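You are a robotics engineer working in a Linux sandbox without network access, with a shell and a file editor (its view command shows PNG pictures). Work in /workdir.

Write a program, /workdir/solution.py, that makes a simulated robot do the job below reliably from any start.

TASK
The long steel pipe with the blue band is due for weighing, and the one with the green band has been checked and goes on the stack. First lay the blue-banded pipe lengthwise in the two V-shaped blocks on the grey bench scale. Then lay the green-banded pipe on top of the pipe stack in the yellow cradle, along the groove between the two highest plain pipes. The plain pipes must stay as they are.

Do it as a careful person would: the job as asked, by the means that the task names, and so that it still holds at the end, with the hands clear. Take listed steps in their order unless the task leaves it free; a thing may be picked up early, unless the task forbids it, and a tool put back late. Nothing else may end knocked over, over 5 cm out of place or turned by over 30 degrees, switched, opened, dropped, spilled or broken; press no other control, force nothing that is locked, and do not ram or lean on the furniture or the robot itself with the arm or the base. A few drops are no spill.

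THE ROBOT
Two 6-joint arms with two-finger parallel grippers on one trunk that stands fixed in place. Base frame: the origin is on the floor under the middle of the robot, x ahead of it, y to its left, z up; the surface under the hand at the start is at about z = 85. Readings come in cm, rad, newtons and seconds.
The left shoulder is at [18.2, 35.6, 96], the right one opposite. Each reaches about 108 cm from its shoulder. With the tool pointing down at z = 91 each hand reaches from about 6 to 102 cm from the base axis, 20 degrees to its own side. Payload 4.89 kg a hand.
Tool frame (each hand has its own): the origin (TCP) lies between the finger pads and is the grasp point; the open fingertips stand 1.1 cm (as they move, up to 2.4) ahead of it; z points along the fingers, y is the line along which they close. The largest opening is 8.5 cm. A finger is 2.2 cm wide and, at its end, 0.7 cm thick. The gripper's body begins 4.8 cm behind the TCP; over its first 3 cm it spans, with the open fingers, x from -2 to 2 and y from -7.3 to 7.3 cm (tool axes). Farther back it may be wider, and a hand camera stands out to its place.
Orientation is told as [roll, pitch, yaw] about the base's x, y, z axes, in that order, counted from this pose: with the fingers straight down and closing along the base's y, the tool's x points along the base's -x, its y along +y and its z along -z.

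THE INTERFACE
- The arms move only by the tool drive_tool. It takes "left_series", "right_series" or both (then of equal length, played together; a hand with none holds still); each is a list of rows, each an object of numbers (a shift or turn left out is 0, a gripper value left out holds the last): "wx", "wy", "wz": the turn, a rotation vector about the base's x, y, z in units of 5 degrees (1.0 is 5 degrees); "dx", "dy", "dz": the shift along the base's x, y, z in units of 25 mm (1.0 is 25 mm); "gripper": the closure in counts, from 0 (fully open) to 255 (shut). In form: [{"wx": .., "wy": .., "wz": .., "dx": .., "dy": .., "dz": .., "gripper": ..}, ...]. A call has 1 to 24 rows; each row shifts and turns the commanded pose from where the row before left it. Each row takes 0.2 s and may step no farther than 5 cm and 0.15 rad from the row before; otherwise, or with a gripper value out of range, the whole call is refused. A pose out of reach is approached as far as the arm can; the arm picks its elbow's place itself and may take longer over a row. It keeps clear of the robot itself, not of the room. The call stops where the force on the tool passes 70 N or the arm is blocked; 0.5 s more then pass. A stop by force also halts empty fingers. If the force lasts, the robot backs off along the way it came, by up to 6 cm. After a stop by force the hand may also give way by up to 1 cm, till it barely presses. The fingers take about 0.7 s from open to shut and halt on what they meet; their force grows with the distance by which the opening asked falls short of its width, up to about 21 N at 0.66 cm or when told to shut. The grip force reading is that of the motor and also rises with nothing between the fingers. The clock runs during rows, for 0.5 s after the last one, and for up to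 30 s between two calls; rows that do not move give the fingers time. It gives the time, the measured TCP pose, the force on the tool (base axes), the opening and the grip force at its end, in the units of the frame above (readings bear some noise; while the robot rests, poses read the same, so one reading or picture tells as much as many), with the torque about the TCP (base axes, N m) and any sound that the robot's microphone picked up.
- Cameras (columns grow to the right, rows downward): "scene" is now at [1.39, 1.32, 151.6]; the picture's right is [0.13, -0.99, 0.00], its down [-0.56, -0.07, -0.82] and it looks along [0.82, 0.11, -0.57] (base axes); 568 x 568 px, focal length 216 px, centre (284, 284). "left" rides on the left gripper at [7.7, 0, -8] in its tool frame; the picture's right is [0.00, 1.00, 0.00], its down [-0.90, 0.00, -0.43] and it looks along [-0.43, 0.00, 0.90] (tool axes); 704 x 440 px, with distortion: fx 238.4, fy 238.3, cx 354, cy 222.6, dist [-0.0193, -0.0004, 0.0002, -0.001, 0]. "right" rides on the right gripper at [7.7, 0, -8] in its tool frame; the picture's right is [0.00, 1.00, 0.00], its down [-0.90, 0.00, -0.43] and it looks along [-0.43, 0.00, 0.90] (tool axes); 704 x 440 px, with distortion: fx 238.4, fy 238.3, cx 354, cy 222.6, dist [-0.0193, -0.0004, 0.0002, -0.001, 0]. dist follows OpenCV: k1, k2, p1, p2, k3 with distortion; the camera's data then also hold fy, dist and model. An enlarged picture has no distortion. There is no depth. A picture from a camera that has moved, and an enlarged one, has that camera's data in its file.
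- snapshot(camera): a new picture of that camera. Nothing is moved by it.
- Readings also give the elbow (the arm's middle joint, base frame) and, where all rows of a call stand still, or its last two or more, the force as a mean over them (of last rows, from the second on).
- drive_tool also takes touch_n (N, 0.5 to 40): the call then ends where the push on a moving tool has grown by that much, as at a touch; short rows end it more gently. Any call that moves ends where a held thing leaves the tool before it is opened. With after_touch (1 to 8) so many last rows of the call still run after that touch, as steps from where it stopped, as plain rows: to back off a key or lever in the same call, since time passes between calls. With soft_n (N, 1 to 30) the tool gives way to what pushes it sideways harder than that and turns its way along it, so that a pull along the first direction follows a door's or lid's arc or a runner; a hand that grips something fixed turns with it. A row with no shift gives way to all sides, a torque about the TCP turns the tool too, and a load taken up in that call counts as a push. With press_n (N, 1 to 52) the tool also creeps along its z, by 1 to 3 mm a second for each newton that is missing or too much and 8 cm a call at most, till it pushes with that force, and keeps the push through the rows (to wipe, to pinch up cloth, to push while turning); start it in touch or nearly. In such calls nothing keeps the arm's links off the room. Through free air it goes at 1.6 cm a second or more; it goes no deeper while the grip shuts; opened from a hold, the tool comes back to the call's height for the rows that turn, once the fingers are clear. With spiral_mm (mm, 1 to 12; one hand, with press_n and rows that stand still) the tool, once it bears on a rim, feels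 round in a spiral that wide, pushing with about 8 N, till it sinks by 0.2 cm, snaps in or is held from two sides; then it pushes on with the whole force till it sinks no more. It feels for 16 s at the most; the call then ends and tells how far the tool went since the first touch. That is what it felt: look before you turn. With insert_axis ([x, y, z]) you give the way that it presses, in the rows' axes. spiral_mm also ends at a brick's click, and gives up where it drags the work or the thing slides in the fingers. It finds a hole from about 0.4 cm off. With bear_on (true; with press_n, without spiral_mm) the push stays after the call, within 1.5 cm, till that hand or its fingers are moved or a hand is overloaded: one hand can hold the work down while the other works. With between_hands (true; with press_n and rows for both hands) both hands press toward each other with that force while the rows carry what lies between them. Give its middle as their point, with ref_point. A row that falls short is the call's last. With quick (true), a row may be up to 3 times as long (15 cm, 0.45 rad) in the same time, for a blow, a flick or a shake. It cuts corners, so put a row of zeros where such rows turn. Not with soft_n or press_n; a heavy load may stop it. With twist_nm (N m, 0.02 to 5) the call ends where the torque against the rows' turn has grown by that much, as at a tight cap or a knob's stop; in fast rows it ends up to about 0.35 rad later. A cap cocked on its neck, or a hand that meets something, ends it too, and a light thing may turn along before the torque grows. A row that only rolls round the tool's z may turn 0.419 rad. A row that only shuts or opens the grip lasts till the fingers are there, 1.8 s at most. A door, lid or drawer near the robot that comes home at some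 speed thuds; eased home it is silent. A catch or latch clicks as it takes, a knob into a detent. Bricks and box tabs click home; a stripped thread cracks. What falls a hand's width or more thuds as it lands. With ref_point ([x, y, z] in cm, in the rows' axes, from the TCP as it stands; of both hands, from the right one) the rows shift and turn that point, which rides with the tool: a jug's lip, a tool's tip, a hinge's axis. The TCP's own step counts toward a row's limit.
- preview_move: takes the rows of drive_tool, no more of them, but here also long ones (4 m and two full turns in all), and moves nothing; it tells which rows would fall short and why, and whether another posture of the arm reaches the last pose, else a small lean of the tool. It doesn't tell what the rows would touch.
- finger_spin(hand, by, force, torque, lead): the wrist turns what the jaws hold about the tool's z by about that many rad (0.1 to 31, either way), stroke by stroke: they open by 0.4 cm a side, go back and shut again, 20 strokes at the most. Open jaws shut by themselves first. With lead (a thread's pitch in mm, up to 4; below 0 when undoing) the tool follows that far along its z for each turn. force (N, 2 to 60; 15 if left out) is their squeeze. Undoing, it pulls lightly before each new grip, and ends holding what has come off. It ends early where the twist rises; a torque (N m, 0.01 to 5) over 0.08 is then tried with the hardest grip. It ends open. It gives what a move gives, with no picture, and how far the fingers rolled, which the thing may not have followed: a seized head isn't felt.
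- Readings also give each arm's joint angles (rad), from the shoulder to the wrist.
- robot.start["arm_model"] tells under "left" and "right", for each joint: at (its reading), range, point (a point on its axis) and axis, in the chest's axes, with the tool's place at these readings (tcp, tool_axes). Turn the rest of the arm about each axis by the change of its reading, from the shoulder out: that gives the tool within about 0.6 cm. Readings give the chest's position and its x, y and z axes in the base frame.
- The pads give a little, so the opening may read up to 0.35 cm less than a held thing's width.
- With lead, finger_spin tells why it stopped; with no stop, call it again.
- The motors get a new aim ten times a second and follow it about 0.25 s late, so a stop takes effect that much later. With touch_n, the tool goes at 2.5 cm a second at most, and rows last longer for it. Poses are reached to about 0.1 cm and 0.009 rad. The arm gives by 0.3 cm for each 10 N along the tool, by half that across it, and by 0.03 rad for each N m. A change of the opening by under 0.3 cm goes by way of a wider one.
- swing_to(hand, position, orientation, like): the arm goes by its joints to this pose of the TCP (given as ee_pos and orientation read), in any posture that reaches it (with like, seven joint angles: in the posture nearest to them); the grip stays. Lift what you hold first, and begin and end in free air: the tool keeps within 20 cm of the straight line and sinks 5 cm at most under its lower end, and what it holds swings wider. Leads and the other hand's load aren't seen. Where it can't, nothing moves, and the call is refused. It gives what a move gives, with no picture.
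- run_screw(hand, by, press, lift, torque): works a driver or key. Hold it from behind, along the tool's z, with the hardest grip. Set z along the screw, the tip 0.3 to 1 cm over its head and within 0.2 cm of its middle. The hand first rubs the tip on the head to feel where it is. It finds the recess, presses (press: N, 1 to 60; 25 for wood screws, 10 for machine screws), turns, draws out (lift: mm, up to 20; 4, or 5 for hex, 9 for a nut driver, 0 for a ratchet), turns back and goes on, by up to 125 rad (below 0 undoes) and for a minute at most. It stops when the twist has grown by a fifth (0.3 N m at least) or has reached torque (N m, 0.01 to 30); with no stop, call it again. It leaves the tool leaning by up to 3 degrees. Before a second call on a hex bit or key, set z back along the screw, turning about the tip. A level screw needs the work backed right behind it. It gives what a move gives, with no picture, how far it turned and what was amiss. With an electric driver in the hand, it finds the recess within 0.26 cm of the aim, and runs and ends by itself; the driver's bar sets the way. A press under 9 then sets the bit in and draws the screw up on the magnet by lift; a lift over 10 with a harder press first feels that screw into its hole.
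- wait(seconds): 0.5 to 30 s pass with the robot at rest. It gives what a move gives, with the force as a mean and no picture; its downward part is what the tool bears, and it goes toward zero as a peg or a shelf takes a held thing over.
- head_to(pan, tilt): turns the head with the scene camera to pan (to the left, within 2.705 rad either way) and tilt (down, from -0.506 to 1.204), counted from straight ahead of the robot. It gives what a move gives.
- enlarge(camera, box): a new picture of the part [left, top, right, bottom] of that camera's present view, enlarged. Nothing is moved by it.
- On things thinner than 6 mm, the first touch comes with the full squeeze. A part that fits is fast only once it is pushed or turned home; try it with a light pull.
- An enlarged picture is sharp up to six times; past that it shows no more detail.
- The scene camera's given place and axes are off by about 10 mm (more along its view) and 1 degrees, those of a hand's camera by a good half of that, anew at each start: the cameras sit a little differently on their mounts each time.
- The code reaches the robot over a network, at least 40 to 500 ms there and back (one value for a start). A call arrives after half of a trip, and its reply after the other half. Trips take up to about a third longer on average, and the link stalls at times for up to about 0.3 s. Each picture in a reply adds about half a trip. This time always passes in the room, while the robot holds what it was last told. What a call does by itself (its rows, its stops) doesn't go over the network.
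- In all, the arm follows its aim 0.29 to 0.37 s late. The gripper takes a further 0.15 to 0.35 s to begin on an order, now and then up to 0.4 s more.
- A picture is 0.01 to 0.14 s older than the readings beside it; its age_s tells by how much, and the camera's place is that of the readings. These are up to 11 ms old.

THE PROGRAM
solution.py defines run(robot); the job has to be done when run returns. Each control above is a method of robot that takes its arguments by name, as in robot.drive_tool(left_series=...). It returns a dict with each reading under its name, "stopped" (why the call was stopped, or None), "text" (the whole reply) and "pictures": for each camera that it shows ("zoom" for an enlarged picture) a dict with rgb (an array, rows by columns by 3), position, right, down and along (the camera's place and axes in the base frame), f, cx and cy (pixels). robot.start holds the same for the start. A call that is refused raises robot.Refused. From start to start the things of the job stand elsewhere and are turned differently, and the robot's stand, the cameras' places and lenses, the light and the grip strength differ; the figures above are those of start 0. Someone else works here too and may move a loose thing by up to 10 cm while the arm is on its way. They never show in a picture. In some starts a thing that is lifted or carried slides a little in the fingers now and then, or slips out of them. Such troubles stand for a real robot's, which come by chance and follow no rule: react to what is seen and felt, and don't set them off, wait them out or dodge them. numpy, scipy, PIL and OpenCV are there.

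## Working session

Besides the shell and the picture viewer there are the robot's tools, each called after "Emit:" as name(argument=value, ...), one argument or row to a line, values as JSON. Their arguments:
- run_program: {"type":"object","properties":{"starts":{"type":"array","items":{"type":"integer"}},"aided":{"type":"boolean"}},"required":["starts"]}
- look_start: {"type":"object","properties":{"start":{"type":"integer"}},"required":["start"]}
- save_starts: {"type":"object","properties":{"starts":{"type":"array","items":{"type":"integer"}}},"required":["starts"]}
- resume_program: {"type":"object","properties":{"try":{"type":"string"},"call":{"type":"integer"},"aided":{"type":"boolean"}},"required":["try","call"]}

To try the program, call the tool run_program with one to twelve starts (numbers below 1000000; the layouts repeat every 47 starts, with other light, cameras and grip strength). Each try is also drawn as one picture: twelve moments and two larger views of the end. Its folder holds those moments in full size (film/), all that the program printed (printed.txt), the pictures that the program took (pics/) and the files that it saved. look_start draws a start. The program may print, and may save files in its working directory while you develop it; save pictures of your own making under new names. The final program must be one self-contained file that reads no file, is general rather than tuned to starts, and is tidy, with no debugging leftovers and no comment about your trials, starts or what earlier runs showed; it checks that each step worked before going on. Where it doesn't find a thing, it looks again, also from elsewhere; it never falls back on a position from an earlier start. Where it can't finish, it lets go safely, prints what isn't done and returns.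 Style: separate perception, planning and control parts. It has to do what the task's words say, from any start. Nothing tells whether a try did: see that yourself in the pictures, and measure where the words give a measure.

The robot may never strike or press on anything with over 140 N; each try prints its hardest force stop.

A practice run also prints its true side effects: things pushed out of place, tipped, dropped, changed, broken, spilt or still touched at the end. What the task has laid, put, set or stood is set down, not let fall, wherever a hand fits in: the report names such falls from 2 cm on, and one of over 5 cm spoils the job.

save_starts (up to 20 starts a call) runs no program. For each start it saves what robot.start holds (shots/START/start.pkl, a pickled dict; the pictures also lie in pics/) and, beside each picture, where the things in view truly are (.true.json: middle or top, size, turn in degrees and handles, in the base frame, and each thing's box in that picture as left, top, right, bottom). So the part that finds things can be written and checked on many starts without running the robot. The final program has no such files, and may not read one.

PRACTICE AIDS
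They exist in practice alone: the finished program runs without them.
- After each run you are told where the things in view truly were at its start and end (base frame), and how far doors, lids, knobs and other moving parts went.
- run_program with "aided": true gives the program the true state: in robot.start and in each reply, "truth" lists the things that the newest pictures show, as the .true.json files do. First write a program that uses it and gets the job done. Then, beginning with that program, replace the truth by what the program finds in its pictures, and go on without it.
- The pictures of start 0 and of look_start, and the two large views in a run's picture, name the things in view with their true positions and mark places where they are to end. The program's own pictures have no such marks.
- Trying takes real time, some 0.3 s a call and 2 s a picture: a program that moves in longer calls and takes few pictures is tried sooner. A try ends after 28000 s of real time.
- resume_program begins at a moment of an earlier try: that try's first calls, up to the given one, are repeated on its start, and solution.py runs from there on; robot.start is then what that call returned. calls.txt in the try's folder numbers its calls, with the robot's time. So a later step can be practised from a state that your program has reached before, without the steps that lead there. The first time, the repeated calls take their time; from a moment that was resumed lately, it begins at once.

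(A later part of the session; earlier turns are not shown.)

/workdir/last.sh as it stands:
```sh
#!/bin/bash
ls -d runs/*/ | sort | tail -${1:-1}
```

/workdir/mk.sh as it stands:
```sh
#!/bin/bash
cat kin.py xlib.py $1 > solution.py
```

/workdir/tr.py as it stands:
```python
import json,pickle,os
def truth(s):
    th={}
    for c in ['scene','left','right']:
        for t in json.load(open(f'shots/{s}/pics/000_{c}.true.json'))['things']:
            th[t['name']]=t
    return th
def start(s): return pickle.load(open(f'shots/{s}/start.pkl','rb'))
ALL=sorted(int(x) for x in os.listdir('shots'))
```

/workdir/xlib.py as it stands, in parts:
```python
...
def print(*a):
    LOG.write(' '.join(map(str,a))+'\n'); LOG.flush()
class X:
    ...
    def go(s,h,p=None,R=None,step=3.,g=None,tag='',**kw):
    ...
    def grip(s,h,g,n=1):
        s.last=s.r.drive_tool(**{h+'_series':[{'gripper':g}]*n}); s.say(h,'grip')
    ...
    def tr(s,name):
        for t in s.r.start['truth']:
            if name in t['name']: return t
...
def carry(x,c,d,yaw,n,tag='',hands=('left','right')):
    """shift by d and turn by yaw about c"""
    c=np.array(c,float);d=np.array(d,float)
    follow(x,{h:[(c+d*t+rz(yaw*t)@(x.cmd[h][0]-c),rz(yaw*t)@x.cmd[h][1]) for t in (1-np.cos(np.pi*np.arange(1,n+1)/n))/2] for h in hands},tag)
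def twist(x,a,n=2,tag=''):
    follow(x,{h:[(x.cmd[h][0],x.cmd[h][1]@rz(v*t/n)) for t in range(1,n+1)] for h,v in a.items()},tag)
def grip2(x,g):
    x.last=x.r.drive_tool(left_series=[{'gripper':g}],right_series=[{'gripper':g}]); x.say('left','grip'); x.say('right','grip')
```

View /workdir/start0/pics/000_scene.png

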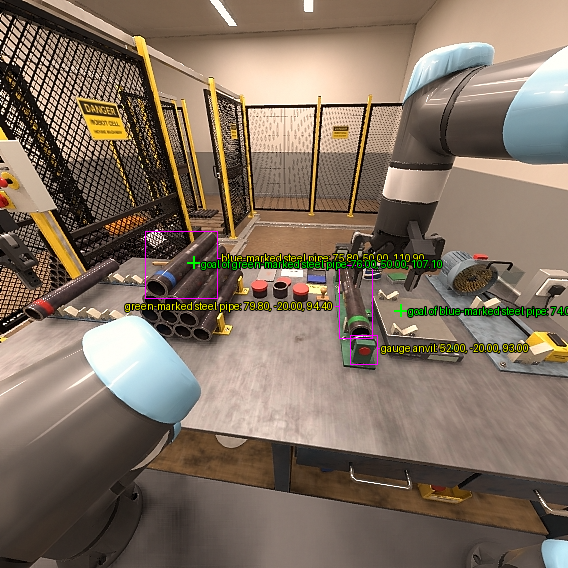

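```bash
cd /workdir; ls runs/012_start0 runs/012_start0/*; python3 -c "
from tr import *
for k,t in truth(0).items(): print(k,{a:b for a,b in t.items() if a not in('name','box')})
"; python3 -c "
from tr import *
for s in range(47):
    T=truth(s)
    g=[t for k,t in T.items() if 'green' in k and 'pipe' in k][0]; b=[t for k,t in T.items() if 'blue' in k and 'pipe' in k][0]
    sc=[t for k,t in T.items() if 'scale cradle' in k]
    print(s,b['centre'],g['centre'],g['yaw'],g['tilt'],[ (t.get('top') or t.get('centre')) for t in sc])
"
```

```text
runs/012_start0/calls.txt
runs/012_start0/film.png
runs/012_start0/log.txt
runs/012_start0/printed.txt
runs/012_start0/solution.py

runs/012_start0:
calls.txt
film
film.png
log.txt
pics
printed.txt
solution.py

runs/012_start0/film:
00_0s.png
01_6s.png
02_19s.png
03_24s.png
04_35s.png
05_38s.png
06_50s.png
07_63s.png
08_76s.png
09_82s.png
10_88s.png
11_89s.png

runs/012_start0/pics:
000_left.json
000_left.png
000_right.json
000_right.png
000_scene.json
000_scene.png
023_scene.json
023_scene.png
024_zoom.json
024_zoom.png
045_scene.json
045_scene.png
046_zoom.json
046_zoom.png
blue-marked steel pipe {'centre': [75.8, 50.0, 110.9], 'size': [7.6, 43.5, 7.6], 'yaw': -90.0, 'tilt': 0, 'foot_top_z': [107.1, 114.8]}
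scale cradle {'top': [74.0, -37.2, 92.3], 'size': [8.4, 46.0], 'yaw': -90.0}
green-marked steel pipe {'centre': [79.8, -20.0, 94.4], 'size': [7.6, 43.5, 7.6], 'yaw': -90.0, 'tilt': 32, 'foot_top_z': [89.2, 99.7]}
pipe stack top {'top': [76.0, 50.0, 107.1], 'size': [8.0, 44.0], 'yaw': -90.0}
gauge anvil {'centre': [52.0, -20.0, 93.0], 'handles': [[50.1, -20.0, 94.4]], 'moves': 'slides', 'axis': [1.0, 0.0, 0.0], 'now': -0.0, 'shut_open': [0.0, 6.2]}
0 [75.8, 50.0, 110.9] [79.8, -20.0, 94.4] -90.0 32 [[74.0, -37.2, 92.3]]
1 [80.8, 45.0, 110.9] [84.8, -25.0, 94.4] -90.0 32 [[88.5, -45.5, 92.3]]
2 [75.8, 45.0, 110.9] [78.8, -25.0, 94.4] 90.0 10 [[80.4, -45.5, 92.3]]
3 [75.8, 45.0, 110.9] [79.8, -25.0, 94.4] -90.0 32 [[61.7, -45.5, 92.3]]
4 [75.8, 40.0, 110.9] [73.6, -26.6, 90.3] 169.0 45 [[74.0, -57.7, 92.3]]
5 [80.8, 45.0, 110.9] [80.6, -25.0, 94.4] -90.0 36 [[89.4, -45.5, 92.3]]
6 [75.8, 40.0, 110.9] [79.8, -30.0, 94.4] -90.0 32 [[89.1, -50.5, 92.3]]
7 [80.8, 45.0, 110.9] [83.7, -25.0, 94.4] -90.0 45 [[64.5, -45.5, 92.3]]
8 [75.8, 45.0, 110.9] [75.6, -25.0, 94.4] 90.0 24 [[83.1, -45.5, 92.3]]
9 [75.8, 40.0, 110.9] [79.8, -33.8, 92.6] -105.0 20 [[90.8, -50.6, 92.3]]
10 [75.8, 40.0, 110.9] [58.7, -24.8, 93.5] 56.0 26 [[81.3, -50.5, 92.3]]
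11 [75.8, 45.0, 110.9] [79.8, -25.0, 94.4] -90.0 32 [[63.9, -45.5, 92.3]]
12 [75.8, 40.0, 110.9] [79.8, -30.0, 94.4] -90.0 32 [[62.3, -50.5, 92.3]]
13 [80.8, 45.0, 110.9] [79.3, -23.9, 90.4] -20.0 26 [[79.0, -52.5, 92.3]]
14 [75.8, 40.0, 110.9] [79.4, -34.5, 92.6] 116.0 43 [[63.7, -50.9, 92.3]]
15 [75.8, 45.0, 110.9] [79.8, -25.0, 94.4] -90.0 32 [[87.4, -45.5, 92.3]]
16 [75.8, 40.0, 110.9] [78.0, -28.1, 95.4] 97.0 35 [[86.2, -50.5, 92.3]]
17 [75.8, 40.0, 110.9] [79.8, -30.0, 94.4] -90.0 32 [[82.6, -50.5, 92.3]]
18 [80.8, 45.0, 110.9] [83.9, -25.0, 94.4] 90.0 38 [[62.0, -45.5, 92.3]]
19 [75.8, 45.0, 110.9] [72.4, -25.3, 90.5] 31.0 86 [[54.4, -45.5, 92.3]]
20 [75.8, 45.0, 110.9] [79.8, -25.0, 94.4] -90.0 32 [[86.8, -45.5, 92.3]]
21 [80.8, 40.0, 110.9] [84.8, -30.0, 94.4] -90.0 32 [[67.4, -50.5, 92.3]]
22 [75.8, 45.0, 110.9] [75.9, -25.0, 94.4] 90.0 32 [[65.0, -45.5, 92.3]]
23 [75.8, 45.0, 110.9] [79.8, -25.0, 94.4] -90.0 32 [[90.9, -45.5, 92.3]]
24 [75.8, 40.0, 110.9] [79.7, -33.8, 92.6] -98.0 45 [[57.8, -50.5, 92.3]]
25 [75.8, 45.0, 110.9] [79.8, -25.0, 94.4] -90.0 32 [[65.8, -45.5, 92.3]]
26 [75.8, 45.0, 110.9] [79.8, -25.0, 94.4] -90.0 32 [[86.6, -45.5, 92.3]]
27 [75.8, 40.0, 110.9] [78.1, -30.0, 94.4] 90.0 39 [[78.2, -50.5, 92.3]]
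28 [75.8, 45.0, 110.9] [79.3, -26.5, 95.5] 95.0 4 [[78.0, -45.5, 92.3]]
29 [75.8, 40.0, 110.9] [79.8, -30.0, 94.4] -90.0 32 [[78.5, -50.5, 92.3]]
30 [75.8, 45.0, 110.9] [79.7, -29.1, 92.7] -110.0 10 [[74.0, -50.0, 92.3]]
31 [75.8, 45.0, 110.9] [72.3, -27.4, 90.6] -171.0 77 [[54.7, -45.5, 92.3]]
32 [75.8, 50.0, 110.9] [79.8, -20.0, 94.4] -90.0 32 [[54.7, -40.5, 92.3]]
33 [75.8, 50.0, 110.9] [76.3, -20.0, 94.4] -90.0 15 [[74.0, -49.0, 92.3]]
34 [80.8, 45.0, 110.9] [84.8, -25.0, 94.4] -90.0 32 [[61.8, -45.5, 92.3]]
35 [75.8, 45.0, 110.9] [75.8, -23.0, 95.2] 100.0 37 [[74.0, -49.7, 92.3]]
36 [75.8, 45.0, 110.9] [76.6, -25.0, 94.4] -90.0 33 [[79.5, -45.5, 92.3]]
37 [75.8, 40.0, 110.9] [79.8, -30.0, 94.4] -90.0 32 [[81.2, -50.5, 92.3]]
38 [75.8, 50.0, 110.9] [77.9, -20.0, 94.4] 90.0 15 [[87.5, -40.5, 92.3]]
39 [80.8, 40.0, 110.9] [84.9, -30.0, 94.4] -90.0 37 [[83.0, -50.5, 92.3]]
40 [75.8, 40.0, 110.9] [79.7, -45.2, 88.8] -108.0 161 [[56.4, -51.6, 92.3]]
41 [75.8, 45.0, 110.9] [79.8, -25.0, 94.4] -90.0 32 [[79.2, -45.5, 92.3]]
42 [80.8, 45.0, 110.9] [84.8, -25.0, 94.4] -90.0 32 [[84.0, -45.5, 92.3]]
43 [80.8, 50.0, 110.9] [84.8, -20.0, 94.4] -90.0 32 [[79.0, -46.2, 92.3]]
44 [75.8, 45.0, 110.9] [76.9, -25.0, 94.4] -90.0 30 [[90.0, -45.5, 92.3]]
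45 [75.8, 45.0, 110.9] [79.8, -25.0, 94.4] -90.0 32 [[74.0, -41.0, 92.3]]
46 [80.8, 40.0, 110.9] [82.9, -33.5, 92.9] 39.0 73 [[93.9, -50.6, 92.3]]
```

```bash
cd /workdir; cut -c1-260 runs/012_start0/log.txt | tail -40; python3 -c "
from tr import *
s=start(0); print(s.keys()); print(s['text'][:1500])"
```

```text
tw r t 23.1 cmd [ 88.8 -20.   94.1] pos [88.66, -20.02, 94.08] dw [-0.3  0.2 -1.9] F [-0.8, -2.7, 0.5] T [-0.4, -0.04, -1.06] op 7.66 21.3 [([79.8, -20.0, 94.4], -90.0, 32, [89.2, 99.7])]
tw l t 24.5 cmd [ 66.8 -20.   94.1] pos [66.79, -20.03, 94.1] dw [-0.3  0.   2.1] F [-0.2, 4.3, 0.3] T [-0.08, -0.05, 1.23] op 7.76 21.2 [([79.8, -20.0, 94.4], -90.0, 32, [89.2, 99.7])]
tw r t 24.5 cmd [ 88.8 -20.   94.1] pos [88.72, -20.02, 94.01] dw [-0.3  0.  -2. ] F [-1.7, -3.4, 0.2] T [-0.23, -0.02, -1.19] op 7.75 20.3 [([79.8, -20.0, 94.4], -90.0, 32, [89.2, 99.7])]
tw l t 25.9 cmd [ 66.8 -20.   94.1] pos [66.76, -20.03, 94.06] dw [-0.1  0.   2.4] F [-1.5, 5.0, -0.2] T [-0.33, 0.05, 1.33] op 7.93 20.9 [([79.8, -20.0, 94.4], -90.0, 32, [89.2, 99.7])]
tw r t 25.9 cmd [ 88.8 -20.   94.1] pos [88.73, -20.02, 93.97] dw [-0.2  0.3 -2.5] F [-1.7, -4.4, -0.6] T [0.09, 0.07, -1.32] op 7.91 20.6 [([79.8, -20.0, 94.4], -90.0, 32, [89.2, 99.7])]
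tw l t 28.2 cmd [ 66.8 -20.   94.1] pos [66.76, -20.02, 93.99] dw [-0.2  0.   2.5] F [-0.6, 2.4, 0.5] T [-0.64, 0.24, 1.25] op 8.12 20.9 [([79.8, -20.0, 94.4], -90.0, 32, [89.2, 99.6])]
tw r t 28.2 cmd [ 88.8 -20.   94.1] pos [88.75, -20.03, 93.93] dw [-0.4  0.1 -2.3] F [0.5, -2.8, -1.0] T [0.35, 0.24, -1.22] op 8.17 21.0 [([79.8, -20.0, 94.4], -90.0, 32, [89.2, 99.6])]
tw l t 29.7 cmd [ 66.8 -20.   94.1] pos [66.78, -20.04, 93.95] dw [-0.2 -0.2  2.9] F [1.5, 1.8, 0.9] T [-0.1, -0.01, 1.72] op 8.41 20.8 [([79.8, -20.0, 94.4], -90.0, 31, [89.2, 99.6])]
tw r t 29.7 cmd [ 88.8 -20.   94.1] pos [88.72, -20.02, 93.89] dw [-0.2  0.2 -3.2] F [-0.1, -2.4, -0.2] T [0.1, 0.12, -1.75] op 8.37 20.9 [([79.8, -20.0, 94.4], -90.0, 31, [89.2, 99.6])]
tw l t 31.2 cmd [ 66.8 -20.   94.1] pos [66.73, -20.04, 93.91] dw [0.  0.  3.5] F [-2.2, 4.1, -0.7] T [-0.08, -0.05, 1.9] op 8.55 20.3 [([79.8, -20.0, 94.4], -90.0, 31, [89.2, 99.6])]
tw r t 31.2 cmd [ 88.8 -20.   94.1] pos [88.74, -20.01, 93.86] dw [-0.3  0.3 -3.5] F [-4.1, -4.4, -0.6] T [0.16, 0.09, -2.01] op 8.55 20.9 [([79.8, -20.0, 94.4], -90.0, 31, [89.2, 99.6])]
tw l t 32.7 cmd [ 66.8 -20.   94.1] pos [66.7, -20.0, 93.92] dw [-0.1  0.1  5.2] F [-3.4, 3.8, -0.6] T [0.16, -0.13, 2.81] op 8.59 20.7 [([79.9, -20.0, 94.4], -90.0, 31, [89.2, 99.6])]
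tw r t 32.7 cmd [ 88.8 -20.   94.1] pos [88.74, -20.01, 93.88] dw [-0.2  0.3 -5.2] F [-1.3, -3.8, 0.3] T [-0.16, -0.12, -2.79] op 8.59 21.1 [([79.9, -20.0, 94.4], -90.0, 31, [89.2, 99.6])]
lift l t 35.4 cmd [ 66.3 -20.   97.1] pos [66.44, -20.07, 97.05] dw [ 0.3 -0.1  5.3] F [-1.4, 1.8, -17.3] T [0.13, -0.17, 3.14] op 8.59 20.5 [([79.6, -20.0, 97.1], -89.0, 29, [91.4, 102.9])]
lift r t 35.4 cmd [ 88.3 -20.   97.1] pos [88.42, -19.94, 96.93] dw [-0.3 -0.  -5.1] F [1.3, -1.3, -28.8] T [-0.16, -0.16, -2.85] op 8.59 21.1 [([79.6, -20.0, 97.1], -89.0, 29, [91.4, 102.9])]
lift l t 37.9 cmd [ 65.8 -20.  102.1] pos [65.92, -20.16, 102.09] dw [ 0.4 -0.1  5.7] F [-2.2, -0.4, -16.9] T [0.26, -0.15, 3.37] op 8.59 20.9 [([79.1, -20.0, 102.2], -89.0, 29, [96.6, 107.9])]
lift r t 37.9 cmd [ 87.8 -20.  102.1] pos [87.92, -19.94, 102.1] dw [-0.2 -0.1 -4.6] F [2.6, 0.6, -29.1] T [-0.27, -0.2, -3.54] op 8.59 20.5 [([79.1, -20.0, 102.2], -89.0, 29, [96.6, 107.9])]
move l t 43.8 cmd [ 57.8   0.  102.1] pos [57.89, -0.05, 102.0] dw [-0.4  0.5  5.6] F [1.0, -1.8, -20.8] T [-0.14, 0.22, 3.26] op 8.59 21.0 [([71.0, 0.0, 101.7], -89.0, 30, [96.0, 107.5])]
move r t 43.8 cmd [ 79.8   0.  102.1] pos [79.78, 0.11, 102.25] dw [ 0.6  0.8 -4.7] F [-1.6, 0.9, -25.8] T [0.14, 0.21, -3.61] op 8.59 20.9 [([71.0, 0.0, 101.7], -89.0, 30, [96.0, 107.5])]
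turn l t 51.8 cmd [ 55.8  23.  102.1] pos [55.94, 23.08, 102.16] dw [-0.   0.2  4.2] F [4.2, 2.1, -19.5] T [0.04, 0.11, 5.28] op 8.62 20.5 [([55.8, 9.9, 101.4], 179.0, 30, [96.1, 106.6])]
turn r t 51.8 cmd [ 55.8   1.  102.1] pos [55.63, 1.05, 102.11] dw [-0.   0.2 -6.1] F [-4.4, -2.2, -29.2] T [0.08, -0.16, -4.38] op 8.59 20.2 [([55.8, 9.9, 101.4], 179.0, 30, [96.1, 106.6])]
wait t 62.7 cmd [ 55.8  23.  102.1] pos [55.93, 23.08, 102.16] dw [0.1 0.2 4.1] F [5.6, 1.4, -20.3] T [0.23, -0.08, 5.26] op 8.62 20.2 [([55.8, 9.9, 101.4], 179.0, 30, [96.1, 106.6])]
 t 62.7 cmd [ 55.8   1.  102.1] pos [55.63, 1.05, 102.11] dw [-0.   0.2 -6. ] F [-4.0, -1.5, -26.6] T [-0.12, 0.05, -4.2] op 8.59 20.8 [([55.8, 9.9, 101.4], 179.0, 30, [96.1, 106.6])]
down l t 66.9 cmd [55.8 23.  91.1] pos [55.93, 22.99, 91.05] dw [-0.1  0.1  4. ] F [5.1, -2.0, -18.7] T [-0.16, 0.12, 5.34] op 8.62 20.6 [([55.8, 9.8, 90.3], 179.0, 30, [85.1, 95.6])]
down r t 66.9 cmd [55.8  1.  91.1] pos [55.66, 1.0, 91.12] dw [-0.   0.3 -5.9] F [-6.0, 1.0, -29.1] T [0.16, -0.12, -4.29] op 8.59 20.9 [([55.8, 9.8, 90.3], 179.0, 30, [85.1, 95.6])]
down l t 68.5 cmd [55.8 23.  90.3] pos [55.93, 23.0, 90.39] dw [0.1 0.1 3.9] F [5.9, -0.9, -19.0] T [0.18, 0.2, 5.31] op 8.62 20.4 [([55.8, 9.8, 89.6], 179.0, 30, [84.4, 94.8])]
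down r t 68.5 cmd [55.8  1.  90.3] pos [55.65, 1.02, 90.36] dw [ 0.1  0.2 -5.9] F [-4.1, 0.1, -27.4] T [0.11, -0.23, -4.28] op 8.59 20.4 [([55.8, 9.8, 89.6], 179.0, 30, [84.4, 94.8])]
down l t 70.1 cmd [55.8 23.  89.5] pos [55.94, 23.02, 89.6] dw [0.  0.1 4. ] F [3.2, 0.4, -17.8] T [-0.35, -0.81, 5.42] op 8.62 20.7 [([55.8, 9.8, 88.8], 179.0, 30, [83.6, 94.0])]
down r t 70.1 cmd [55.8  1.  89.5] pos [55.66, 1.02, 89.55] dw [ 0.   0.2 -5.9] F [-3.3, -0.3, -25.6] T [-0.37, 0.79, -4.43] op 8.59 20.9 [([55.8, 9.8, 88.8], 179.0, 30, [83.6, 94.0])]
down l t 71.7 cmd [55.8 23.  88.7] pos [56.02, 23.02, 89.54] dw [-0.1 -0.5  4. ] F [0.5, 5.1, -6.2] T [-1.82, -2.66, 5.47] op 8.62 20.9 [([55.9, 9.8, 88.8], 179.0, 30, [83.6, 94.0])]
down r t 71.7 cmd [55.8  1.  88.7] pos [55.76, 1.04, 89.57] dw [ 0.3  0.1 -6.1] F [0.4, 0.6, -6.2] T [-1.47, 2.47, -3.85] op 8.59 21.4 [([55.9, 9.8, 88.8], 179.0, 30, [83.6, 94.0])]
down l t 73.4 cmd [55.8 23.  87.9] pos [56.08, 22.99, 89.49] dw [-0.1 -0.7  3.8] F [-3.8, 4.1, 21.9] T [-0.02, 0.22, 5.53] op 8.62 20.8 [([55.9, 9.8, 88.8], 179.0, 30, [83.6, 94.0])]
down r t 73.4 cmd [55.8  1.  87.9] pos [55.72, 1.04, 89.39] dw [ 0.3 -0.  -6.3] F [-2.0, 0.1, 5.2] T [0.08, -0.06, -3.76] op 8.59 20.6 [([55.9, 9.8, 88.8], 179.0, 30, [83.6, 94.0])]
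 l t 76.0 cmd [55.8 23.  87.9] pos [56.03, 22.8, 88.77] dw [ 0.1 -0.4 -0.8] F [4.1, -0.7, 0.4] T [0.08, -0.23, -0.35] op 7.59 20.8 [([55.8, 9.8, 88.8], 179.0, 30, [83.6, 94.0])]
 r t 76.0 cmd [55.8  1.  87.9] pos [55.71, 1.06, 88.83] dw [ 0.2 -0.2 -0.3] F [-1.0, 2.7, -1.1] T [-0.06, 0.23, -0.22] op 7.56 20.2 [([55.8, 9.8, 88.8], 179.0, 30, [83.6, 94.0])]
grip t 79.4 cmd [55.8 23.  87.9] pos [55.98, 22.78, 88.82] dw [ 0.1 -0.3 -0.8] F [-0.1, -1.2, 0.0] T [-0.02, -0.02, 0.02] op 8.54 0.0 [([55.8, 9.8, 88.8], 179.0, 30, [83.6, 94.0])]
grip t 79.4 cmd [55.8  1.  87.9] pos [55.61, 1.07, 88.79] dw [-0.1  0.  -0.1] F [0.3, -0.6, -0.3] T [-0.01, -0.03, 0.01] op 8.52 0.0 [([55.8, 9.8, 88.8], 179.0, 30, [83.6, 94.0])]
up l t 82.1 cmd [55.8 23.  99.9] pos [55.69, 23.0, 99.93] dw [0.1 0.  0. ] F [0.1, 0.2, -0.3] T [0.06, 0.03, 0.02] op 8.54 0.1 [([55.8, 9.8, 88.8], 179.0, 30, [83.6, 94.0])]
up r t 82.1 cmd [55.8  1.  99.9] pos [55.56, 1.13, 99.9] dw [-0.1  0.  -0. ] F [-0.2, -0.1, 0.3] T [0.04, -0.01, -0.01] op 8.52 0.0 [([55.8, 9.8, 88.8], 179.0, 30, [83.6, 94.0])]
wait t 87.9 cmd [55.8 23.  99.9] pos [55.69, 23.01, 99.92] dw [0.1 0.1 0. ] F [0.0, 0.4, 0.2] T [-0.01, -0.01, -0.02] op 8.54 0.0 [([55.8, 9.8, 88.8], 179.0, 30, [83.6, 94.0])]
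dict_keys(['stopped', 'text', 'time', 'left_ee_pos', 'left_orientation', 'left_force', 'left_wrist_torque', 'left_opening', 'left_finger_force', 'left_joint angles', 'left_elbow', 'right_ee_pos', 'right_orientation', 'right_force', 'right_wrist_torque', 'right_opening', 'right_finger_force', 'right_joint angles', 'right_elbow', 'chest position', 'chest axes', 'head pan, tilt', 'pictures', 'arm_model'])
time: 0.0
left_ee_pos: [28.35, 55.7, 130.18]
left_orientation: [0.0, 0.0, 0.0]
left_force: [0.5, -0.4, 0.3]
left_wrist_torque: [0.0, -0.04, 0.03]
left_opening: 8.53
left_finger_force: 0.1
left_joint angles: [-1.087, -0.503, 0.0, 1.503, 1.0, 1.571, -1.087]
left_elbow: [-2.67, 23.75, 133.15]
right_ee_pos: [36.31, -13.7, 130.16]
right_orientation: [0.0, -0.001, 0.0]
right_force: [0.6, 0.3, -0.5]
right_wrist_torque: [-0.04, 0.02, 0.0]
right_opening: 8.5
right_finger_force: 0.0
right_joint angles: [0.422, -0.15, 0.0, 1.292, 1.141, 1.571, 0.422]
right_elbow: [0.11, -43.8, 138.15]
chest position: [-0.02, 0.01, 96.02]
chest axes: [[1.0, -0.0002, 0.0], [0.0002, 1.0, 0.0], [0.0, 0.0, 1.0]]
head pan, tilt: [0.131, 0.604]
```

```bash
cd /workdir; cat > e1.py <<'EOF'
def brief(x,tag):
    l=x.last; t=[t for t in l['truth'] if x.watch in t['name']]
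    print(tag,'t',l['time'],'pipe',t and t[0]['centre'],'zL',l['left_ee_pos'][2],'zR',l['right_ee_pos'][2],'F',l['left_force'],l['right_force'],'Tz',l['left_wrist_torque'][2],l['right_wrist_torque'][2],'op',l['left_opening'],l['right_opening'],l['left_finger_force'])
def run(robot):
    x=X(robot); x.watch='green'; say=x.say; x.say=lambda *a:None
    g=np.array(x.tr('green')['centre'])
    pl=g+[-13,0,-0.7]; pr=g+[7,0,-0.7]
    x.go('right',pr+[-3,0,12]); x.go('right',pr+[0,0,6]); x.go('right',pr,step=1)
    x.go('left',[50,5,115]); x.go('left',pl+[0,0,8]); x.go('left',pl,step=1)
    grip2(x,255); brief(x,'grip')
    for a,n in ((20,8),(3,2),(2,2),(2,2),(2,2),(-2,2),(-1,2)): twist(x,{'left':a,'right':-a},n); brief(x,'tw%d'%a)
    carry(x,g,[-1,0,8],0,10); brief(x,'lift')
    g=g+[-1,0,8]
    carry(x,g,[-15,25,0],0,20); g=g+[-15,25,0]; brief(x,'move')
    carry(x,g,[0,0,-11],0,12); g=g+[0,0,-11]; brief(x,'down')
    for n in (12,24,48):
        carry(x,g,[0,15,0],0,n); brief(x,'left%d'%n)
        carry(x,g,[0,-15,0],0,n); brief(x,'right%d'%n)
    g=g+[0,5,0]; carry(x,g,[0,5,0],0,8)
    for n in (16,40):
        carry(x,g,[0,0,0],-70,n); brief(x,'turn%d'%n)
        carry(x,g,[0,0,0],70,n); brief(x,'back%d'%n)
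    for k in range(3): carry(x,g,[0,0,-0.8],0,3); brief(x,'down')
    twist(x,{'left':-26,'right':26},6); grip2(x,0)
    carry(x,g,[0,0,32],0,12)
    x.go('right',[50,-30,125])
    x.watch='blue'; x.say=say
    b=np.array(x.tr('blue')['centre']); p=b+[3,0,-0.7]
    x.go('left',[60,30,125]); x.go('left',p+[0,0,8]); x.go('left',p,step=1); x.grip('left',255)
    for k in range(5): x.go('left',x.cmd['left'][0]+[-1,0,0],step=0.5)
    x.grip('left',0); x.go('left',x.cmd['left'][0]+[0,0,10])
EOF
./mk.sh e1.py
```

```text
(no output)
```

Emit:
run_program(
  starts=[0,3],
  aided=true,
)

```text
start 0: the program ran to its end; ended at 157 s after 50 calls; force stops 0; side effects: none; picture: runs/013_start0/film.png
truly, at the start (base frame, cm): blue-marked steel pipe middle [75.8, 50.0, 110.9], turned -90.0 degrees; scale cradle top [74.0, -37.2, 92.3], turned -90.0 degrees; green-marked steel pipe middle [79.8, -20.0, 94.4], turned -90.0 degrees; pipe stack top top [76.0, 50.0, 107.1], turned -90.0 degrees; gauge anvil middle [52.0, -20.0, 93.0], slid to -0.0 (shut 0.0, open 6.2)
truly, at the end (base frame, cm): blue-marked steel pipe middle [73.0, 50.0, 110.9], turned -90.0 degrees; scale cradle top [74.0, -37.2, 92.3], turned -90.0 degrees; green-marked steel pipe middle [63.7, 10.2, 88.8], turned -90.0 degrees; steel pipe middle [76.1, 46.1, 104.4], turned -90.0 degrees; steel pipe middle [76.2, 53.8, 104.4], turned -90.0 degrees; steel pipe middle [76.3, 50.0, 97.8], turned -90.0 degrees; steel pipe middle [75.9, 42.3, 97.8], turned -90.0 degrees; steel pipe middle [76.5, 57.7, 97.8], turned -90.0 degrees; gauge anvil middle [52.0, -20.0, 93.0], slid to -0.0 (shut 0.0, open 6.2); steel pipe middle [75.9, 46.1, 91.2], turned -90.0 degrees; steel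 pipe middle [75.9, 53.8, 91.2], turned -90.0 degrees; steel pipe middle [75.3, 38.4, 91.2], turned -90.0 degrees; steel pipe middle [76.1, 61.5, 91.2], turned -90.0 degrees; tare key middle [59.5, -49.7, 89.6], slid to -0.0 (shut 0.0, open 0.4); scale power key middle [59.5, -53.7, 89.6], slid to -0.0 (shut 0.0, open 0.4); bench scale middle [72.0, -43.7, 89.6], turned -90.0 degrees
truly, parts that move: gauge anvil slides from 0 (shut) to 62 (open) mm: -0 at the start, -0 to -0 on the way, -0 at the end; gauge power key slides from 0 (shut) to 4 (open) mm: -0 at the start, -0 to -0 on the way, -0 at the end; ink pad lid turns from 180 (shut) to 0 (open) degrees: -0 at the start, -0 to -0 on the way, -0 at the end; tare key slides from 0 (shut) to 4 (open) mm: -0 at the start, -0 to -0 on the way, -0 at the end; scale power key slides from 0 (shut) to 4 (open) mm: -0 at the start, -0 to -0 on the way, -0 at the end

start 3: the program ran to its end; ended at 97 s after 46 calls; force stops 3, the hardest at 100 N; side effects: none; picture: runs/013_start3/film.png
truly, at the start (base frame, cm): blue-marked steel pipe middle [75.8, 45.0, 110.9], turned -90.0 degrees; scale cradle top [61.7, -45.5, 92.3], turned -90.0 degrees; green-marked steel pipe middle [79.8, -25.0, 94.4], turned -90.0 degrees; pipe stack top top [76.0, 45.0, 107.1], turned -90.0 degrees; gauge anvil middle [52.0, -25.0, 93.0], slid to -0.0 (shut 0.0, open 6.2)
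truly, at the end (base frame, cm): blue-marked steel pipe middle [79.5, 77.6, 90.7], turned 134.0 degrees; scale cradle top [61.7, -45.5, 92.3], turned -90.0 degrees; green-marked steel pipe middle [81.4, -29.4, 92.5], turned -98.0 degrees; pipe stack top top [76.0, 45.0, 107.1], turned -90.0 degrees; steel pipe middle [76.1, 41.1, 104.4], turned -90.0 degrees; steel pipe middle [76.2, 48.8, 104.4], turned -90.0 degrees; steel pipe middle [76.4, 45.0, 97.8], turned -90.0 degrees; steel pipe middle [75.9, 37.3, 97.8], turned -90.0 degrees; steel pipe middle [76.6, 52.7, 97.8], turned -90.0 degrees; rubber stamp middle [88.0, -13.0, 88.9], turned -85.0 degrees; gauge anvil middle [52.0, -25.0, 93.0], slid to -0.0 (shut 0.0, open 6.2); steel pipe middle [75.9, 48.8, 91.2], turned -90.0 degrees; steel pipe middle [75.9, 41.1, 91.2], turned -90.0 degrees; steel pipe middle [75.3, 33.5, 91.2], turned -90.0 degrees; steel pipe middle [76.1, 56.5, 91.2], turned -90.0 degrees; red end cap middle [88.5, -2.0, 90.5], turned -10.0 degrees
truly, parts that move: gauge anvil slides from 0 (shut) to 62 (open) mm: -0 at the start, -0 to -0 on the way, -0 at the end; gauge power key slides from 0 (shut) to 4 (open) mm: -0 at the start, -0 to -0 on the way, -0 at the end; degreaser spray trigger turns from 0 (shut) to 20 (open) degrees: -0 at the start, -0 to -0 on the way, -0 at the end; ink pad lid turns from 180 (shut) to 0 (open) degrees: -0 at the start, -0 to -0 on the way, -0 at the end; tare key slides from 0 (shut) to 4 (open) mm: -0 at the start, -0 to -0 on the way, -0 at the end
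```

```bash
cd /workdir; for d in $(./last.sh 2); do echo $d; cut -c1-230 $d/log.txt; done
```

```text
runs/013_start0/
   NOTE ['left hand out of reach, approached as far as the arm can: row 11 (row 11: the arm would meet the other arm; short by 0.6 cm and 0.0 rad)']
grip t 21.5 pipe [79.8, -20.0, 94.4] zL 94.4 zR 93.69 F [4.5, -13.3, 1.6] [1.2, -2.4, 0.8] Tz -0.04 0.15 op 7.6 7.61 21.0
tw20 t 24.1 pipe [79.8, -20.0, 94.4] zL 94.03 zR 93.4 F [6.3, -14.4, 0.7] [-1.6, -2.0, -0.1] Tz 1.92 -1.94 op 8.56 8.58 21.1
tw3 t 25.7 pipe [79.8, -20.0, 94.4] zL 94.02 zR 93.41 F [3.4, -17.0, 0.4] [-2.9, -0.5, 0.1] Tz 3.11 -3.13 op 8.6 8.6 20.7
tw2 t 27.1 pipe [79.8, -20.0, 94.4] zL 93.99 zR 93.49 F [6.5, -18.2, -0.1] [-7.6, 2.4, -1.6] Tz 3.72 -3.91 op 8.64 8.63 21.0
tw2 t 28.5 pipe [79.8, -20.0, 94.4] zL 93.96 zR 93.52 F [5.9, -19.1, 0.5] [-6.4, 3.6, 0.5] Tz 8.57 -8.37 op 8.68 8.69 20.8
tw2 t 29.9 pipe [79.8, -20.0, 94.4] zL 93.94 zR 93.52 F [4.3, -25.9, 0.4] [-5.4, 12.7, -0.1] Tz 20.01 -20.92 op 8.78 8.75 20.7
tw-2 t 31.3 pipe [79.8, -20.0, 94.4] zL 93.95 zR 93.52 F [9.1, -18.1, 0.2] [-2.4, 2.0, 0.1] Tz 4.82 -4.79 op 8.73 8.7 20.5
tw-1 t 32.7 pipe [79.8, -20.0, 94.4] zL 93.95 zR 93.52 F [9.6, -16.6, 0.2] [-3.0, 1.3, 0.7] Tz 4.15 -4.24 op 8.73 8.7 20.3
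lift t 35.8 pipe [78.8, -19.9, 102.0] zL 101.73 zR 100.98 F [-1.3, -6.3, -16.1] [0.3, 4.7, -30.2] Tz 4.0 -5.01 op 8.73 8.7 20.4
move t 40.8 pipe [63.7, 5.2, 101.6] zL 101.83 zR 101.12 F [0.7, -7.8, -19.5] [-0.4, 8.2, -26.6] Tz 4.27 -6.12 op 8.69 8.69 20.8
down t 44.2 pipe [63.6, 5.4, 92.7] zL 90.84 zR 93.29 F [4.7, -10.2, -26.2] [-16.9, 10.0, 25.3] Tz 9.11 -11.56 op 8.73 8.74 20.2
left12 t 47.6 pipe [63.6, 20.1, 90.6] zL 90.75 zR 90.04 F [1.3, -6.9, -21.9] [-2.1, 6.4, -25.2] Tz 4.1 -5.8 op 8.63 8.67 21.1
right12 t 51.0 pipe [63.6, 5.2, 90.3] zL 90.83 zR 90.21 F [-0.8, -12.4, -19.2] [0.9, 11.3, -27.3] Tz 4.57 -7.0 op 8.63 8.67 20.5
left24 t 56.8 pipe [63.6, 20.2, 90.0] zL 90.99 zR 90.04 F [-2.0, -13.1, -16.9] [-0.8, 12.2, -27.9] Tz 4.82 -7.59 op 8.63 8.67 20.2
right24 t 62.6 pipe [63.6, 5.2, 90.0] zL 90.9 zR 90.04 F [-0.3, -12.2, -15.1] [-2.0, 11.4, -29.9] Tz 4.74 -7.2 op 8.63 8.67 21.6
left48 t 74.2 pipe [63.6, 20.2, 89.9] zL 90.83 zR 90.29 F [1.0, -10.1, -20.9] [-1.0, 10.4, -24.2] Tz 4.51 -6.68 op 8.63 8.67 21.1
right48 t 85.9 pipe [63.5, 5.2, 89.9] zL 90.82 zR 90.28 F [-0.6, -10.4, -19.8] [1.2, 9.3, -25.3] Tz 4.66 -6.73 op 8.63 8.67 21.1
turn16 t 92.7 pipe [63.6, 10.3, 90.0] zL 90.96 zR 90.32 F [5.8, -4.6, -22.5] [-4.9, 3.4, -25.2] Tz 5.79 -5.07 op 8.63 8.67 20.9
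back16 t 96.9 pipe [63.6, 10.2, 90.0] zL 90.9 zR 90.31 F [-0.8, -6.4, -20.5] [0.0, 7.9, -24.5] Tz 4.72 -6.19 op 8.63 8.67 20.6
turn40 t 107.1 pipe [63.7, 10.5, 90.3] zL 91.08 zR 90.64 F [5.6, 0.9, -20.8] [-6.9, 0.1, -25.6] Tz 6.03 -4.88 op 8.63 8.67 20.4
back40 t 117.3 pipe [63.7, 10.2, 90.0] zL 91.13 zR 90.56 F [-1.7, -7.1, -19.0] [2.8, 7.1, -28.8] Tz 4.99 -6.55 op 8.63 8.66 20.9
down t 118.9 pipe [63.7, 10.2, 89.3] zL 90.36 zR 89.87 F [-1.5, -9.9, -18.9] [2.2, 9.1, -23.1] Tz 4.96 -7.04 op 8.63 8.66 20.5
down t 120.5 pipe [63.7, 10.2, 88.8] zL 89.58 zR 89.55 F [-1.9, -7.6, -20.7] [-0.3, 9.5, -18.2] Tz 6.62 -8.24 op 8.63 8.66 21.3
down t 122.1 pipe [63.7, 10.2, 88.8] zL 89.57 zR 89.54 F [-6.7, -8.6, 1.3] [-0.8, 6.3, -4.3] Tz 6.31 -7.56 op 8.63 8.66 20.9
   NOTE ['right hand out of reach, approached as far as the arm can: row 8 (row 8: joint 3 at its end (1 is at the shoulder); short by 1.0 cm and 0.0 rad)']
 t 137.6 cmd [ 59.69  30.45 117.47] pos [59.69, 30.45, 117.47] dw [0. 0. 0.] F [0.2, -0.1, -0.5] T [0.02, -0.01, 0.04] op 8.55 0.1 [([75.8, 50.0, 110.9], -90.0, 0, [107.1, 114.8])]
 t 140.6 cmd [ 78.8  50.  118.2] pos [78.63, 49.79, 118.29] dw [ 0.1 -0.1  0. ] F [0.0, 0.1, -0.9] T [0.01, -0.02, 0.03] op 8.55 0.2 [([75.8, 50.0, 110.9], -90.0, 0, [107.1, 114.8])]
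 t 143.2 cmd [ 78.8  50.  110.2] pos [78.79, 49.96, 110.15] dw [ 0.1 -0.1  0. ] F [0.7, 0.2, 0.3] T [0.02, 0.0, -0.02] op 8.55 0.0 [([75.8, 50.0, 110.9], -90.0, 0, [107.1, 114.8])]
grip t 145.5 cmd [ 78.8  50.  110.2] pos [78.79, 50.0, 110.17] dw [ 0.2 -0.1  0.1] F [0.1, 2.0, -0.5] T [-0.64, 0.03, 0.24] op 7.55 20.7 [([75.8, 50.0, 110.9], -90.0, 0, [107.1, 114.8])]
 t 146.9 cmd [ 77.8  50.  110.2] pos [78.25, 49.98, 110.14] dw [ 0.1 -0.3  0.1] F [16.7, 0.4, 0.0] T [0.0, 0.04, 0.05] op 7.55 20.9 [([75.6, 50.0, 110.9], -90.0, 0, [107.1, 114.8])]
 t 148.3 cmd [ 76.8  50.  110.2] pos [77.19, 49.98, 110.09] dw [ 0.1 -0.2  0.2] F [15.4, 2.4, -0.6] T [-0.3, 0.05, 0.07] op 7.55 20.7 [([75.1, 50.0, 110.9], -90.0, 0, [107.1, 114.8])]
 t 149.8 cmd [ 75.8  50.  110.2] pos [76.25, 49.98, 110.07] dw [-0.  -0.3  0.1] F [15.5, 1.7, 0.6] T [0.14, 0.01, -0.03] op 7.55 20.9 [([74.6, 50.0, 110.9], -90.0, 0, [107.1, 114.8])]
 t 151.2 cmd [ 74.8  50.  110.2] pos [75.25, 49.97, 110.07] dw [ 0.2 -0.2  0.1] F [16.4, 4.2, 0.3] T [0.14, 0.1, 0.02] op 7.55 20.5 [([73.9, 50.0, 110.9], -90.0, 0, [107.1, 114.8])]
 t 152.5 cmd [ 73.8  50.  110.2] pos [74.2, 49.99, 110.06] dw [ 0.1 -0.3  0.1] F [15.6, 2.0, -0.6] T [0.02, 0.04, -0.01] op 7.55 20.5 [([73.0, 50.0, 110.9], -90.0, 0, [107.1, 114.8])]
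grip t 155.0 cmd [ 73.8  50.  110.2] pos [74.19, 49.99, 110.07] dw [ 0.1 -0.3  0.2] F [-0.3, 0.5, 0.4] T [-0.01, -0.02, 0.0] op 8.53 0.0 [([73.0, 50.0, 110.9], -90.0, 0, [107.1, 114.7])]
 t 156.8 cmd [ 73.8  50.  120.2] pos [73.69, 49.98, 120.25] dw [0.1 0.1 0.2] F [0.8, -0.2, 0.0] T [0.0, 0.01, -0.01] op 8.53 0.0 [([73.0, 50.0, 110.9], -90.0, 0, [107.1, 114.7])]
runs/013_start3/
   NOTE ['left hand out of reach, approached as far as the arm can: row 12 (row 12: joint 3 at its end (1 is at the shoulder); short by 1.6 cm and 0.0 rad)']
   NOTE ['left hand out of reach, approached as far as the arm can: row 9 (row 9: joint 3 at its end (1 is at the shoulder); short by 1.1 cm and 0.0 rad)']
grip t 20.7 pipe [79.8, -25.0, 94.4] zL 97.55 zR 93.72 F [6.4, -29.9, 15.8] [0.0, -5.3, 0.9] Tz 0.16 0.34 op 6.88 7.61 23.3
   NOTE ['stopped in row 8 (left hand): the held thing left the tool; the commanded pose is now the measured one']
tw20 t 22.8 pipe [79.8, -25.0, 94.4] zL 97.93 zR 93.48 F [-4.5, -1.7, 4.9] [2.0, -3.8, 0.4] Tz 0.49 0.08 op 6.93 8.12 23.4
tw3 t 24.6 pipe [79.8, -25.0, 94.4] zL 98.08 zR 93.47 F [-2.1, -2.4, 7.1] [0.4, -3.4, 0.4] Tz 1.24 -1.16 op 6.88 8.12 23.1
tw2 t 25.7 pipe [79.8, -25.0, 94.4] zL 98.13 zR 93.44 F [-0.3, -6.3, 9.0] [0.4, -4.2, 0.1] Tz 1.41 -2.12 op 6.88 8.19 23.5
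tw2 t 26.8 pipe [79.8, -25.0, 94.4] zL 98.23 zR 93.42 F [0.5, -5.3, 9.6] [0.1, -1.9, -0.7] Tz 1.47 -2.14 op 6.92 8.3 23.7
tw2 t 28.7 pipe [79.8, -25.0, 94.4] zL 98.55 zR 93.41 F [0.3, -1.8, 13.9] [-2.3, -4.4, 0.1] Tz 0.96 -2.32 op 6.68 8.46 23.6
tw-2 t 29.8 pipe [79.8, -25.0, 94.4] zL 98.6 zR 93.42 F [1.6, -3.8, 17.9] [-4.6, -3.4, -0.2] Tz 0.23 -0.67 op 6.57 8.46 21.2
tw-1 t 31.7 pipe [79.8, -25.0, 94.4] zL 98.67 zR 93.44 F [1.1, -3.2, 17.5] [-1.3, -5.5, -0.1] Tz 0.25 -0.78 op 6.43 8.39 22.5
   NOTE ['left hand out of reach, approached as far as the arm can: row 4 (row 4: joint 3 at its end (1 is at the shoulder); short by 1.3 cm and 0.0 rad)']
lift t 34.6 pipe [79.6, -24.7, 95.0] zL 100.6 zR 94.64 F [-3.9, 12.6, 27.6] [5.2, 4.2, -33.3] Tz -0.05 -1.16 op 0.0 8.35 13.9
   NOTE ['stopped in row 5 (left hand): the held thing left the tool; the commanded pose is now the measured one']
move t 36.1 pipe [79.0, -23.7, 95.3] zL 100.65 zR 95.44 F [0.8, -0.2, 0.8] [-8.0, 4.2, 0.3] Tz 0.03 -1.64 op 0.0 8.04 18.7
   NOTE ['stops so far: 1, the hardest at 81 N', 'stopped in row 8 (left hand): the force on the tool passed its limit at 81 N (the readings are from after the stop); the commanded pose is now the measured one']
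down t 38.1 pipe [79.3, -25.0, 94.4] zL 100.42 zR 93.39 F [-3.9, 2.4, 5.7] [-6.6, -5.5, 6.7] Tz -0.05 -0.41 op 0.0 8.08 19.2
   NOTE ['stops so far: 1, the hardest at 81 N', 'stopped in row 6 (right hand): the held thing left the tool; the commanded pose is now the measured one']
left12 t 39.8 pipe [79.4, -24.7, 94.7] zL 100.1 zR 93.85 F [0.1, 0.1, 0.3] [5.0, -18.1, 0.4] Tz -0.01 -0.44 op 0.0 7.81 19.2
   NOTE ['left hand out of reach, approached as far as the arm can: row 6 (row 6: joint 3 at its end (1 is at the shoulder); short by 1.0 cm and 0.0 rad)', 'stops so far: 2, the hardest at 100 N', 'stopped in row 7 (right hand): t
right12 t 41.7 pipe [79.4, -25.2, 94.6] zL 100.89 zR 94.23 F [0.6, -0.5, -0.1] [-2.6, 17.9, -6.0] Tz 0.02 -1.17 op 0.0 7.88 19.4
   NOTE ['stops so far: 2, the hardest at 100 N', 'stopped in row 10 (right hand): the held thing left the tool; the commanded pose is now the measured one']
left24 t 44.1 pipe [79.6, -24.9, 94.5] zL 100.9 zR 94.53 F [0.7, 0.3, 0.5] [3.7, -17.0, -4.8] Tz -0.02 -1.14 op 0.0 7.67 19.3
   NOTE ['stops so far: 2, the hardest at 100 N', 'stopped in row 10 (right hand): the held thing left the tool; the commanded pose is now the measured one']
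right24 t 46.6 pipe [79.5, -25.0, 94.4] zL 100.89 zR 94.51 F [0.1, -1.0, -1.1] [1.1, 14.5, -2.4] Tz 0.0 -0.51 op 0.0 7.67 19.4
   NOTE ['stops so far: 2, the hardest at 100 N', 'stopped in row 16 (right hand): the held thing left the tool; the commanded pose is now the measured one']
left48 t 50.2 pipe [79.6, -25.0, 94.4] zL 100.81 zR 94.58 F [-0.8, -0.4, 0.0] [-2.8, -12.3, 0.7] Tz -0.01 -0.4 op 0.0 7.6 19.0
   NOTE ['stops so far: 2, the hardest at 100 N', 'stopped in row 16 (right hand): the held thing left the tool; the commanded pose is now the measured one']
right48 t 53.8 pipe [79.5, -25.0, 94.4] zL 100.74 zR 94.52 F [-1.0, -1.1, 0.1] [0.8, 7.4, -1.6] Tz 0.01 0.2 op 0.0 7.6 19.1
   NOTE ['stops so far: 2, the hardest at 100 N', 'stopped in row 7 (right hand): the held thing left the tool; the commanded pose is now the measured one']
   NOTE ['stops so far: 2, the hardest at 100 N', 'stopped in row 6 (right hand): the held thing left the tool; the commanded pose is now the measured one']
turn16 t 57.3 pipe [77.2, -27.8, 95.0] zL 101.14 zR 94.77 F [3.8, 0.6, 6.0] [-18.6, -48.6, -1.9] Tz 0.0 -0.79 op 0.0 8.21 19.6
   NOTE ['stops so far: 3, the hardest at 100 N', 'stopped in row 5 (right hand): the force on the tool passed its limit at 87 N (the readings are from after the stop); the commanded pose is now the measured one']
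back16 t 58.7 pipe [79.0, -28.6, 93.6] zL 101.76 zR 92.84 F [6.2, 4.1, 11.4] [0.4, -19.8, -13.6] Tz 0.05 -0.69 op 0.0 7.72 20.3
   NOTE ['stops so far: 3, the hardest at 100 N', 'stopped in row 11 (right hand): the held thing left the tool; the commanded pose is now the measured one']
turn40 t 61.4 pipe [75.9, -28.7, 93.3] zL 103.51 zR 92.69 F [9.1, -4.3, 13.4] [3.0, 5.1, -16.9] Tz -0.01 -0.19 op 0.0 7.77 20.0
   NOTE ['stops so far: 3, the hardest at 100 N', 'stopped in row 12 (right hand): the held thing left the tool; the commanded pose is now the measured one']
back40 t 64.2 pipe [81.4, -28.9, 92.8] zL 102.83 zR 94.81 F [2.2, -1.6, 5.5] [-9.1, -19.9, 9.3] Tz 0.05 -0.31 op 0.0 7.4 18.8
   NOTE ['stops so far: 3, the hardest at 100 N']
down t 65.6 pipe [81.4, -28.9, 92.8] zL 102.8 zR 94.78 F [2.3, -2.8, 15.0] [-11.0, -16.5, 20.4] Tz 0.06 -0.28 op 0.0 7.4 19.3
   NOTE ['stops so far: 3, the hardest at 100 N', 'stopped in row 3 (right hand): the held thing left the tool; the commanded pose is now the measured one']
down t 67.0 pipe [81.4, -29.2, 92.7] zL 102.55 zR 94.1 F [-0.5, 0.2, 0.4] [-6.1, -5.7, -0.1] Tz -0.01 0.22 op 0.0 7.61 19.3
   NOTE ['stops so far: 3, the hardest at 100 N']
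down t 68.3 pipe [81.4, -29.4, 92.5] zL 101.92 zR 93.92 F [1.2, 0.9, 2.6] [-6.7, -9.5, 10.9] Tz 0.0 0.3 op 0.0 7.55 19.3
   NOTE ['stops so far: 3, the hardest at 100 N']
   NOTE ['left hand out of reach, approached as far as the arm can: row 5 (row 5: joint 3 at its end (1 is at the shoulder); short by 1.1 cm and 0.0 rad)', 'stops so far: 3, the hardest at 100 N']
   NOTE ['right hand out of reach, approached as far as the arm can: row 3 (row 3: the arm would meet the other arm; short by 2.4 cm and 0.0 rad)', 'stops so 
   NOTE ['stops so far: 3, the hardest at 100 N']
 t 81.2 cmd [ 59.92  30.15 103.59] pos [59.92, 30.15, 103.59] dw [0. 0. 0.] F [1.0, -2.6, 0.4] T [0.08, -0.01, -0.07] op 8.47 0.1 [([75.8, 45.0, 110.9], -90.0, 0, [107.1, 114.8])]
   NOTE ['stops so far: 3, the hardest at 100 N']
 t 83.9 cmd [ 78.8  45.  118.2] pos [78.68, 45.14, 118.43] dw [0.1 0.1 0.1] F [-0.5, 0.2, 0.0] T [0.0, -0.01, -0.04] op 8.52 0.0 [([79.7, 76.1, 93.3], 120.0, 121, [85.9, 100.7])]
   NOTE ['stops so far: 3, the hardest at 100 N']
 t 86.2 cmd [ 78.8  45.  110.2] pos [78.8, 45.15, 110.44] dw [0.1 0.1 0.1] F [-0.7, 1.0, -0.4] T [-0.01, 0.0, 0.02] op 8.52 0.0 [([79.5, 77.6, 90.7], 134.0, 110, [84.5, 97.0])]
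grip t 88.1 cmd [ 78.8  45.  110.2] pos [78.82, 45.13, 110.44] dw [0.2 0.1 0.1] F [-0.9, 0.4, -0.3] T [0.01, 0.01, 0.02] op 0.0 20.1 [([79.5, 77.6, 90.7], 134.0, 110, [84.5, 97.0])]
   NOTE ['stops so far: 3, the hardest at 100 N']
 t 89.2 cmd [ 77.8  45.  110.2] pos [77.83, 45.04, 110.36] dw [0.2 0.1 0.1] F [0.2, 0.0, -0.4] T [0.0, -0.03, -0.01] op 0.0 19.8 [([79.5, 77.6, 90.7], 134.0, 110, [84.5, 97.0])]
   NOTE ['stops so far: 3, the hardest at 100 N']
 t 90.4 cmd [ 76.8  45.  110.2] pos [76.79, 45.08, 110.39] dw [0.2 0.1 0.1] F [0.8, 0.3, 0.0] T [-0.02, -0.01, -0.02] op 0.0 19.2 [([79.5, 77.6, 90.7], 134.0, 110, [84.5, 97.0])]
   NOTE ['stops so far: 3, the hardest at 100 N']
 t 91.5 cmd [ 75.8  45.  110.2] pos [75.9, 45.06, 110.4] dw [0.2 0.1 0.1] F [0.0, -0.2, -0.1] T [0.01, -0.02, 0.01] op 0.0 19.4 [([79.5, 77.6, 90.7], 134.0, 110, [84.5, 97.0])]
   NOTE ['stops so far: 3, the hardest at 100 N']
 t 92.6 cmd [ 74.8  45.  110.2] pos [74.82, 45.02, 110.34] dw [0.2 0.1 0.1] F [-0.4, 0.1, 0.3] T [0.0, 0.01, 0.02] op 0.0 19.2 [([79.5, 77.6, 90.7], 134.0, 110, [84.5, 97.0])]
   NOTE ['stops so far: 3, the hardest at 100 N']
 t 93.7 cmd [ 73.8  45.  110.2] pos [73.78, 45.02, 110.33] dw [0.2 0.1 0.1] F [0.2, 0.0, 0.1] T [0.0, 0.01, 0.02] op 0.0 19.3 [([79.5, 77.6, 90.7], 134.0, 110, [84.5, 97.0])]
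grip t 95.5 cmd [ 73.8  45.  110.2] pos [73.74, 45.02, 110.33] dw [0.1 0.1 0.1] F [0.6, -0.3, 0.3] T [-0.03, -0.02, -0.05] op 8.52 0.1 [([79.5, 77.6, 90.7], 134.0, 110, [84.5, 97.0])]
   NOTE ['stops so far: 3, the hardest at 100 N']
 t 97.0 cmd [ 73.8  45.  120.2] pos [73.73, 45.03, 120.28] dw [0.1 0.1 0.1] F [-0.6, -0.7, -0.2] T [-0.02, 0.02, 0.03] op 8.52 0.1 [([79.5, 77.6, 90.7], 134.0, 110, [84.5, 97.0])]
```

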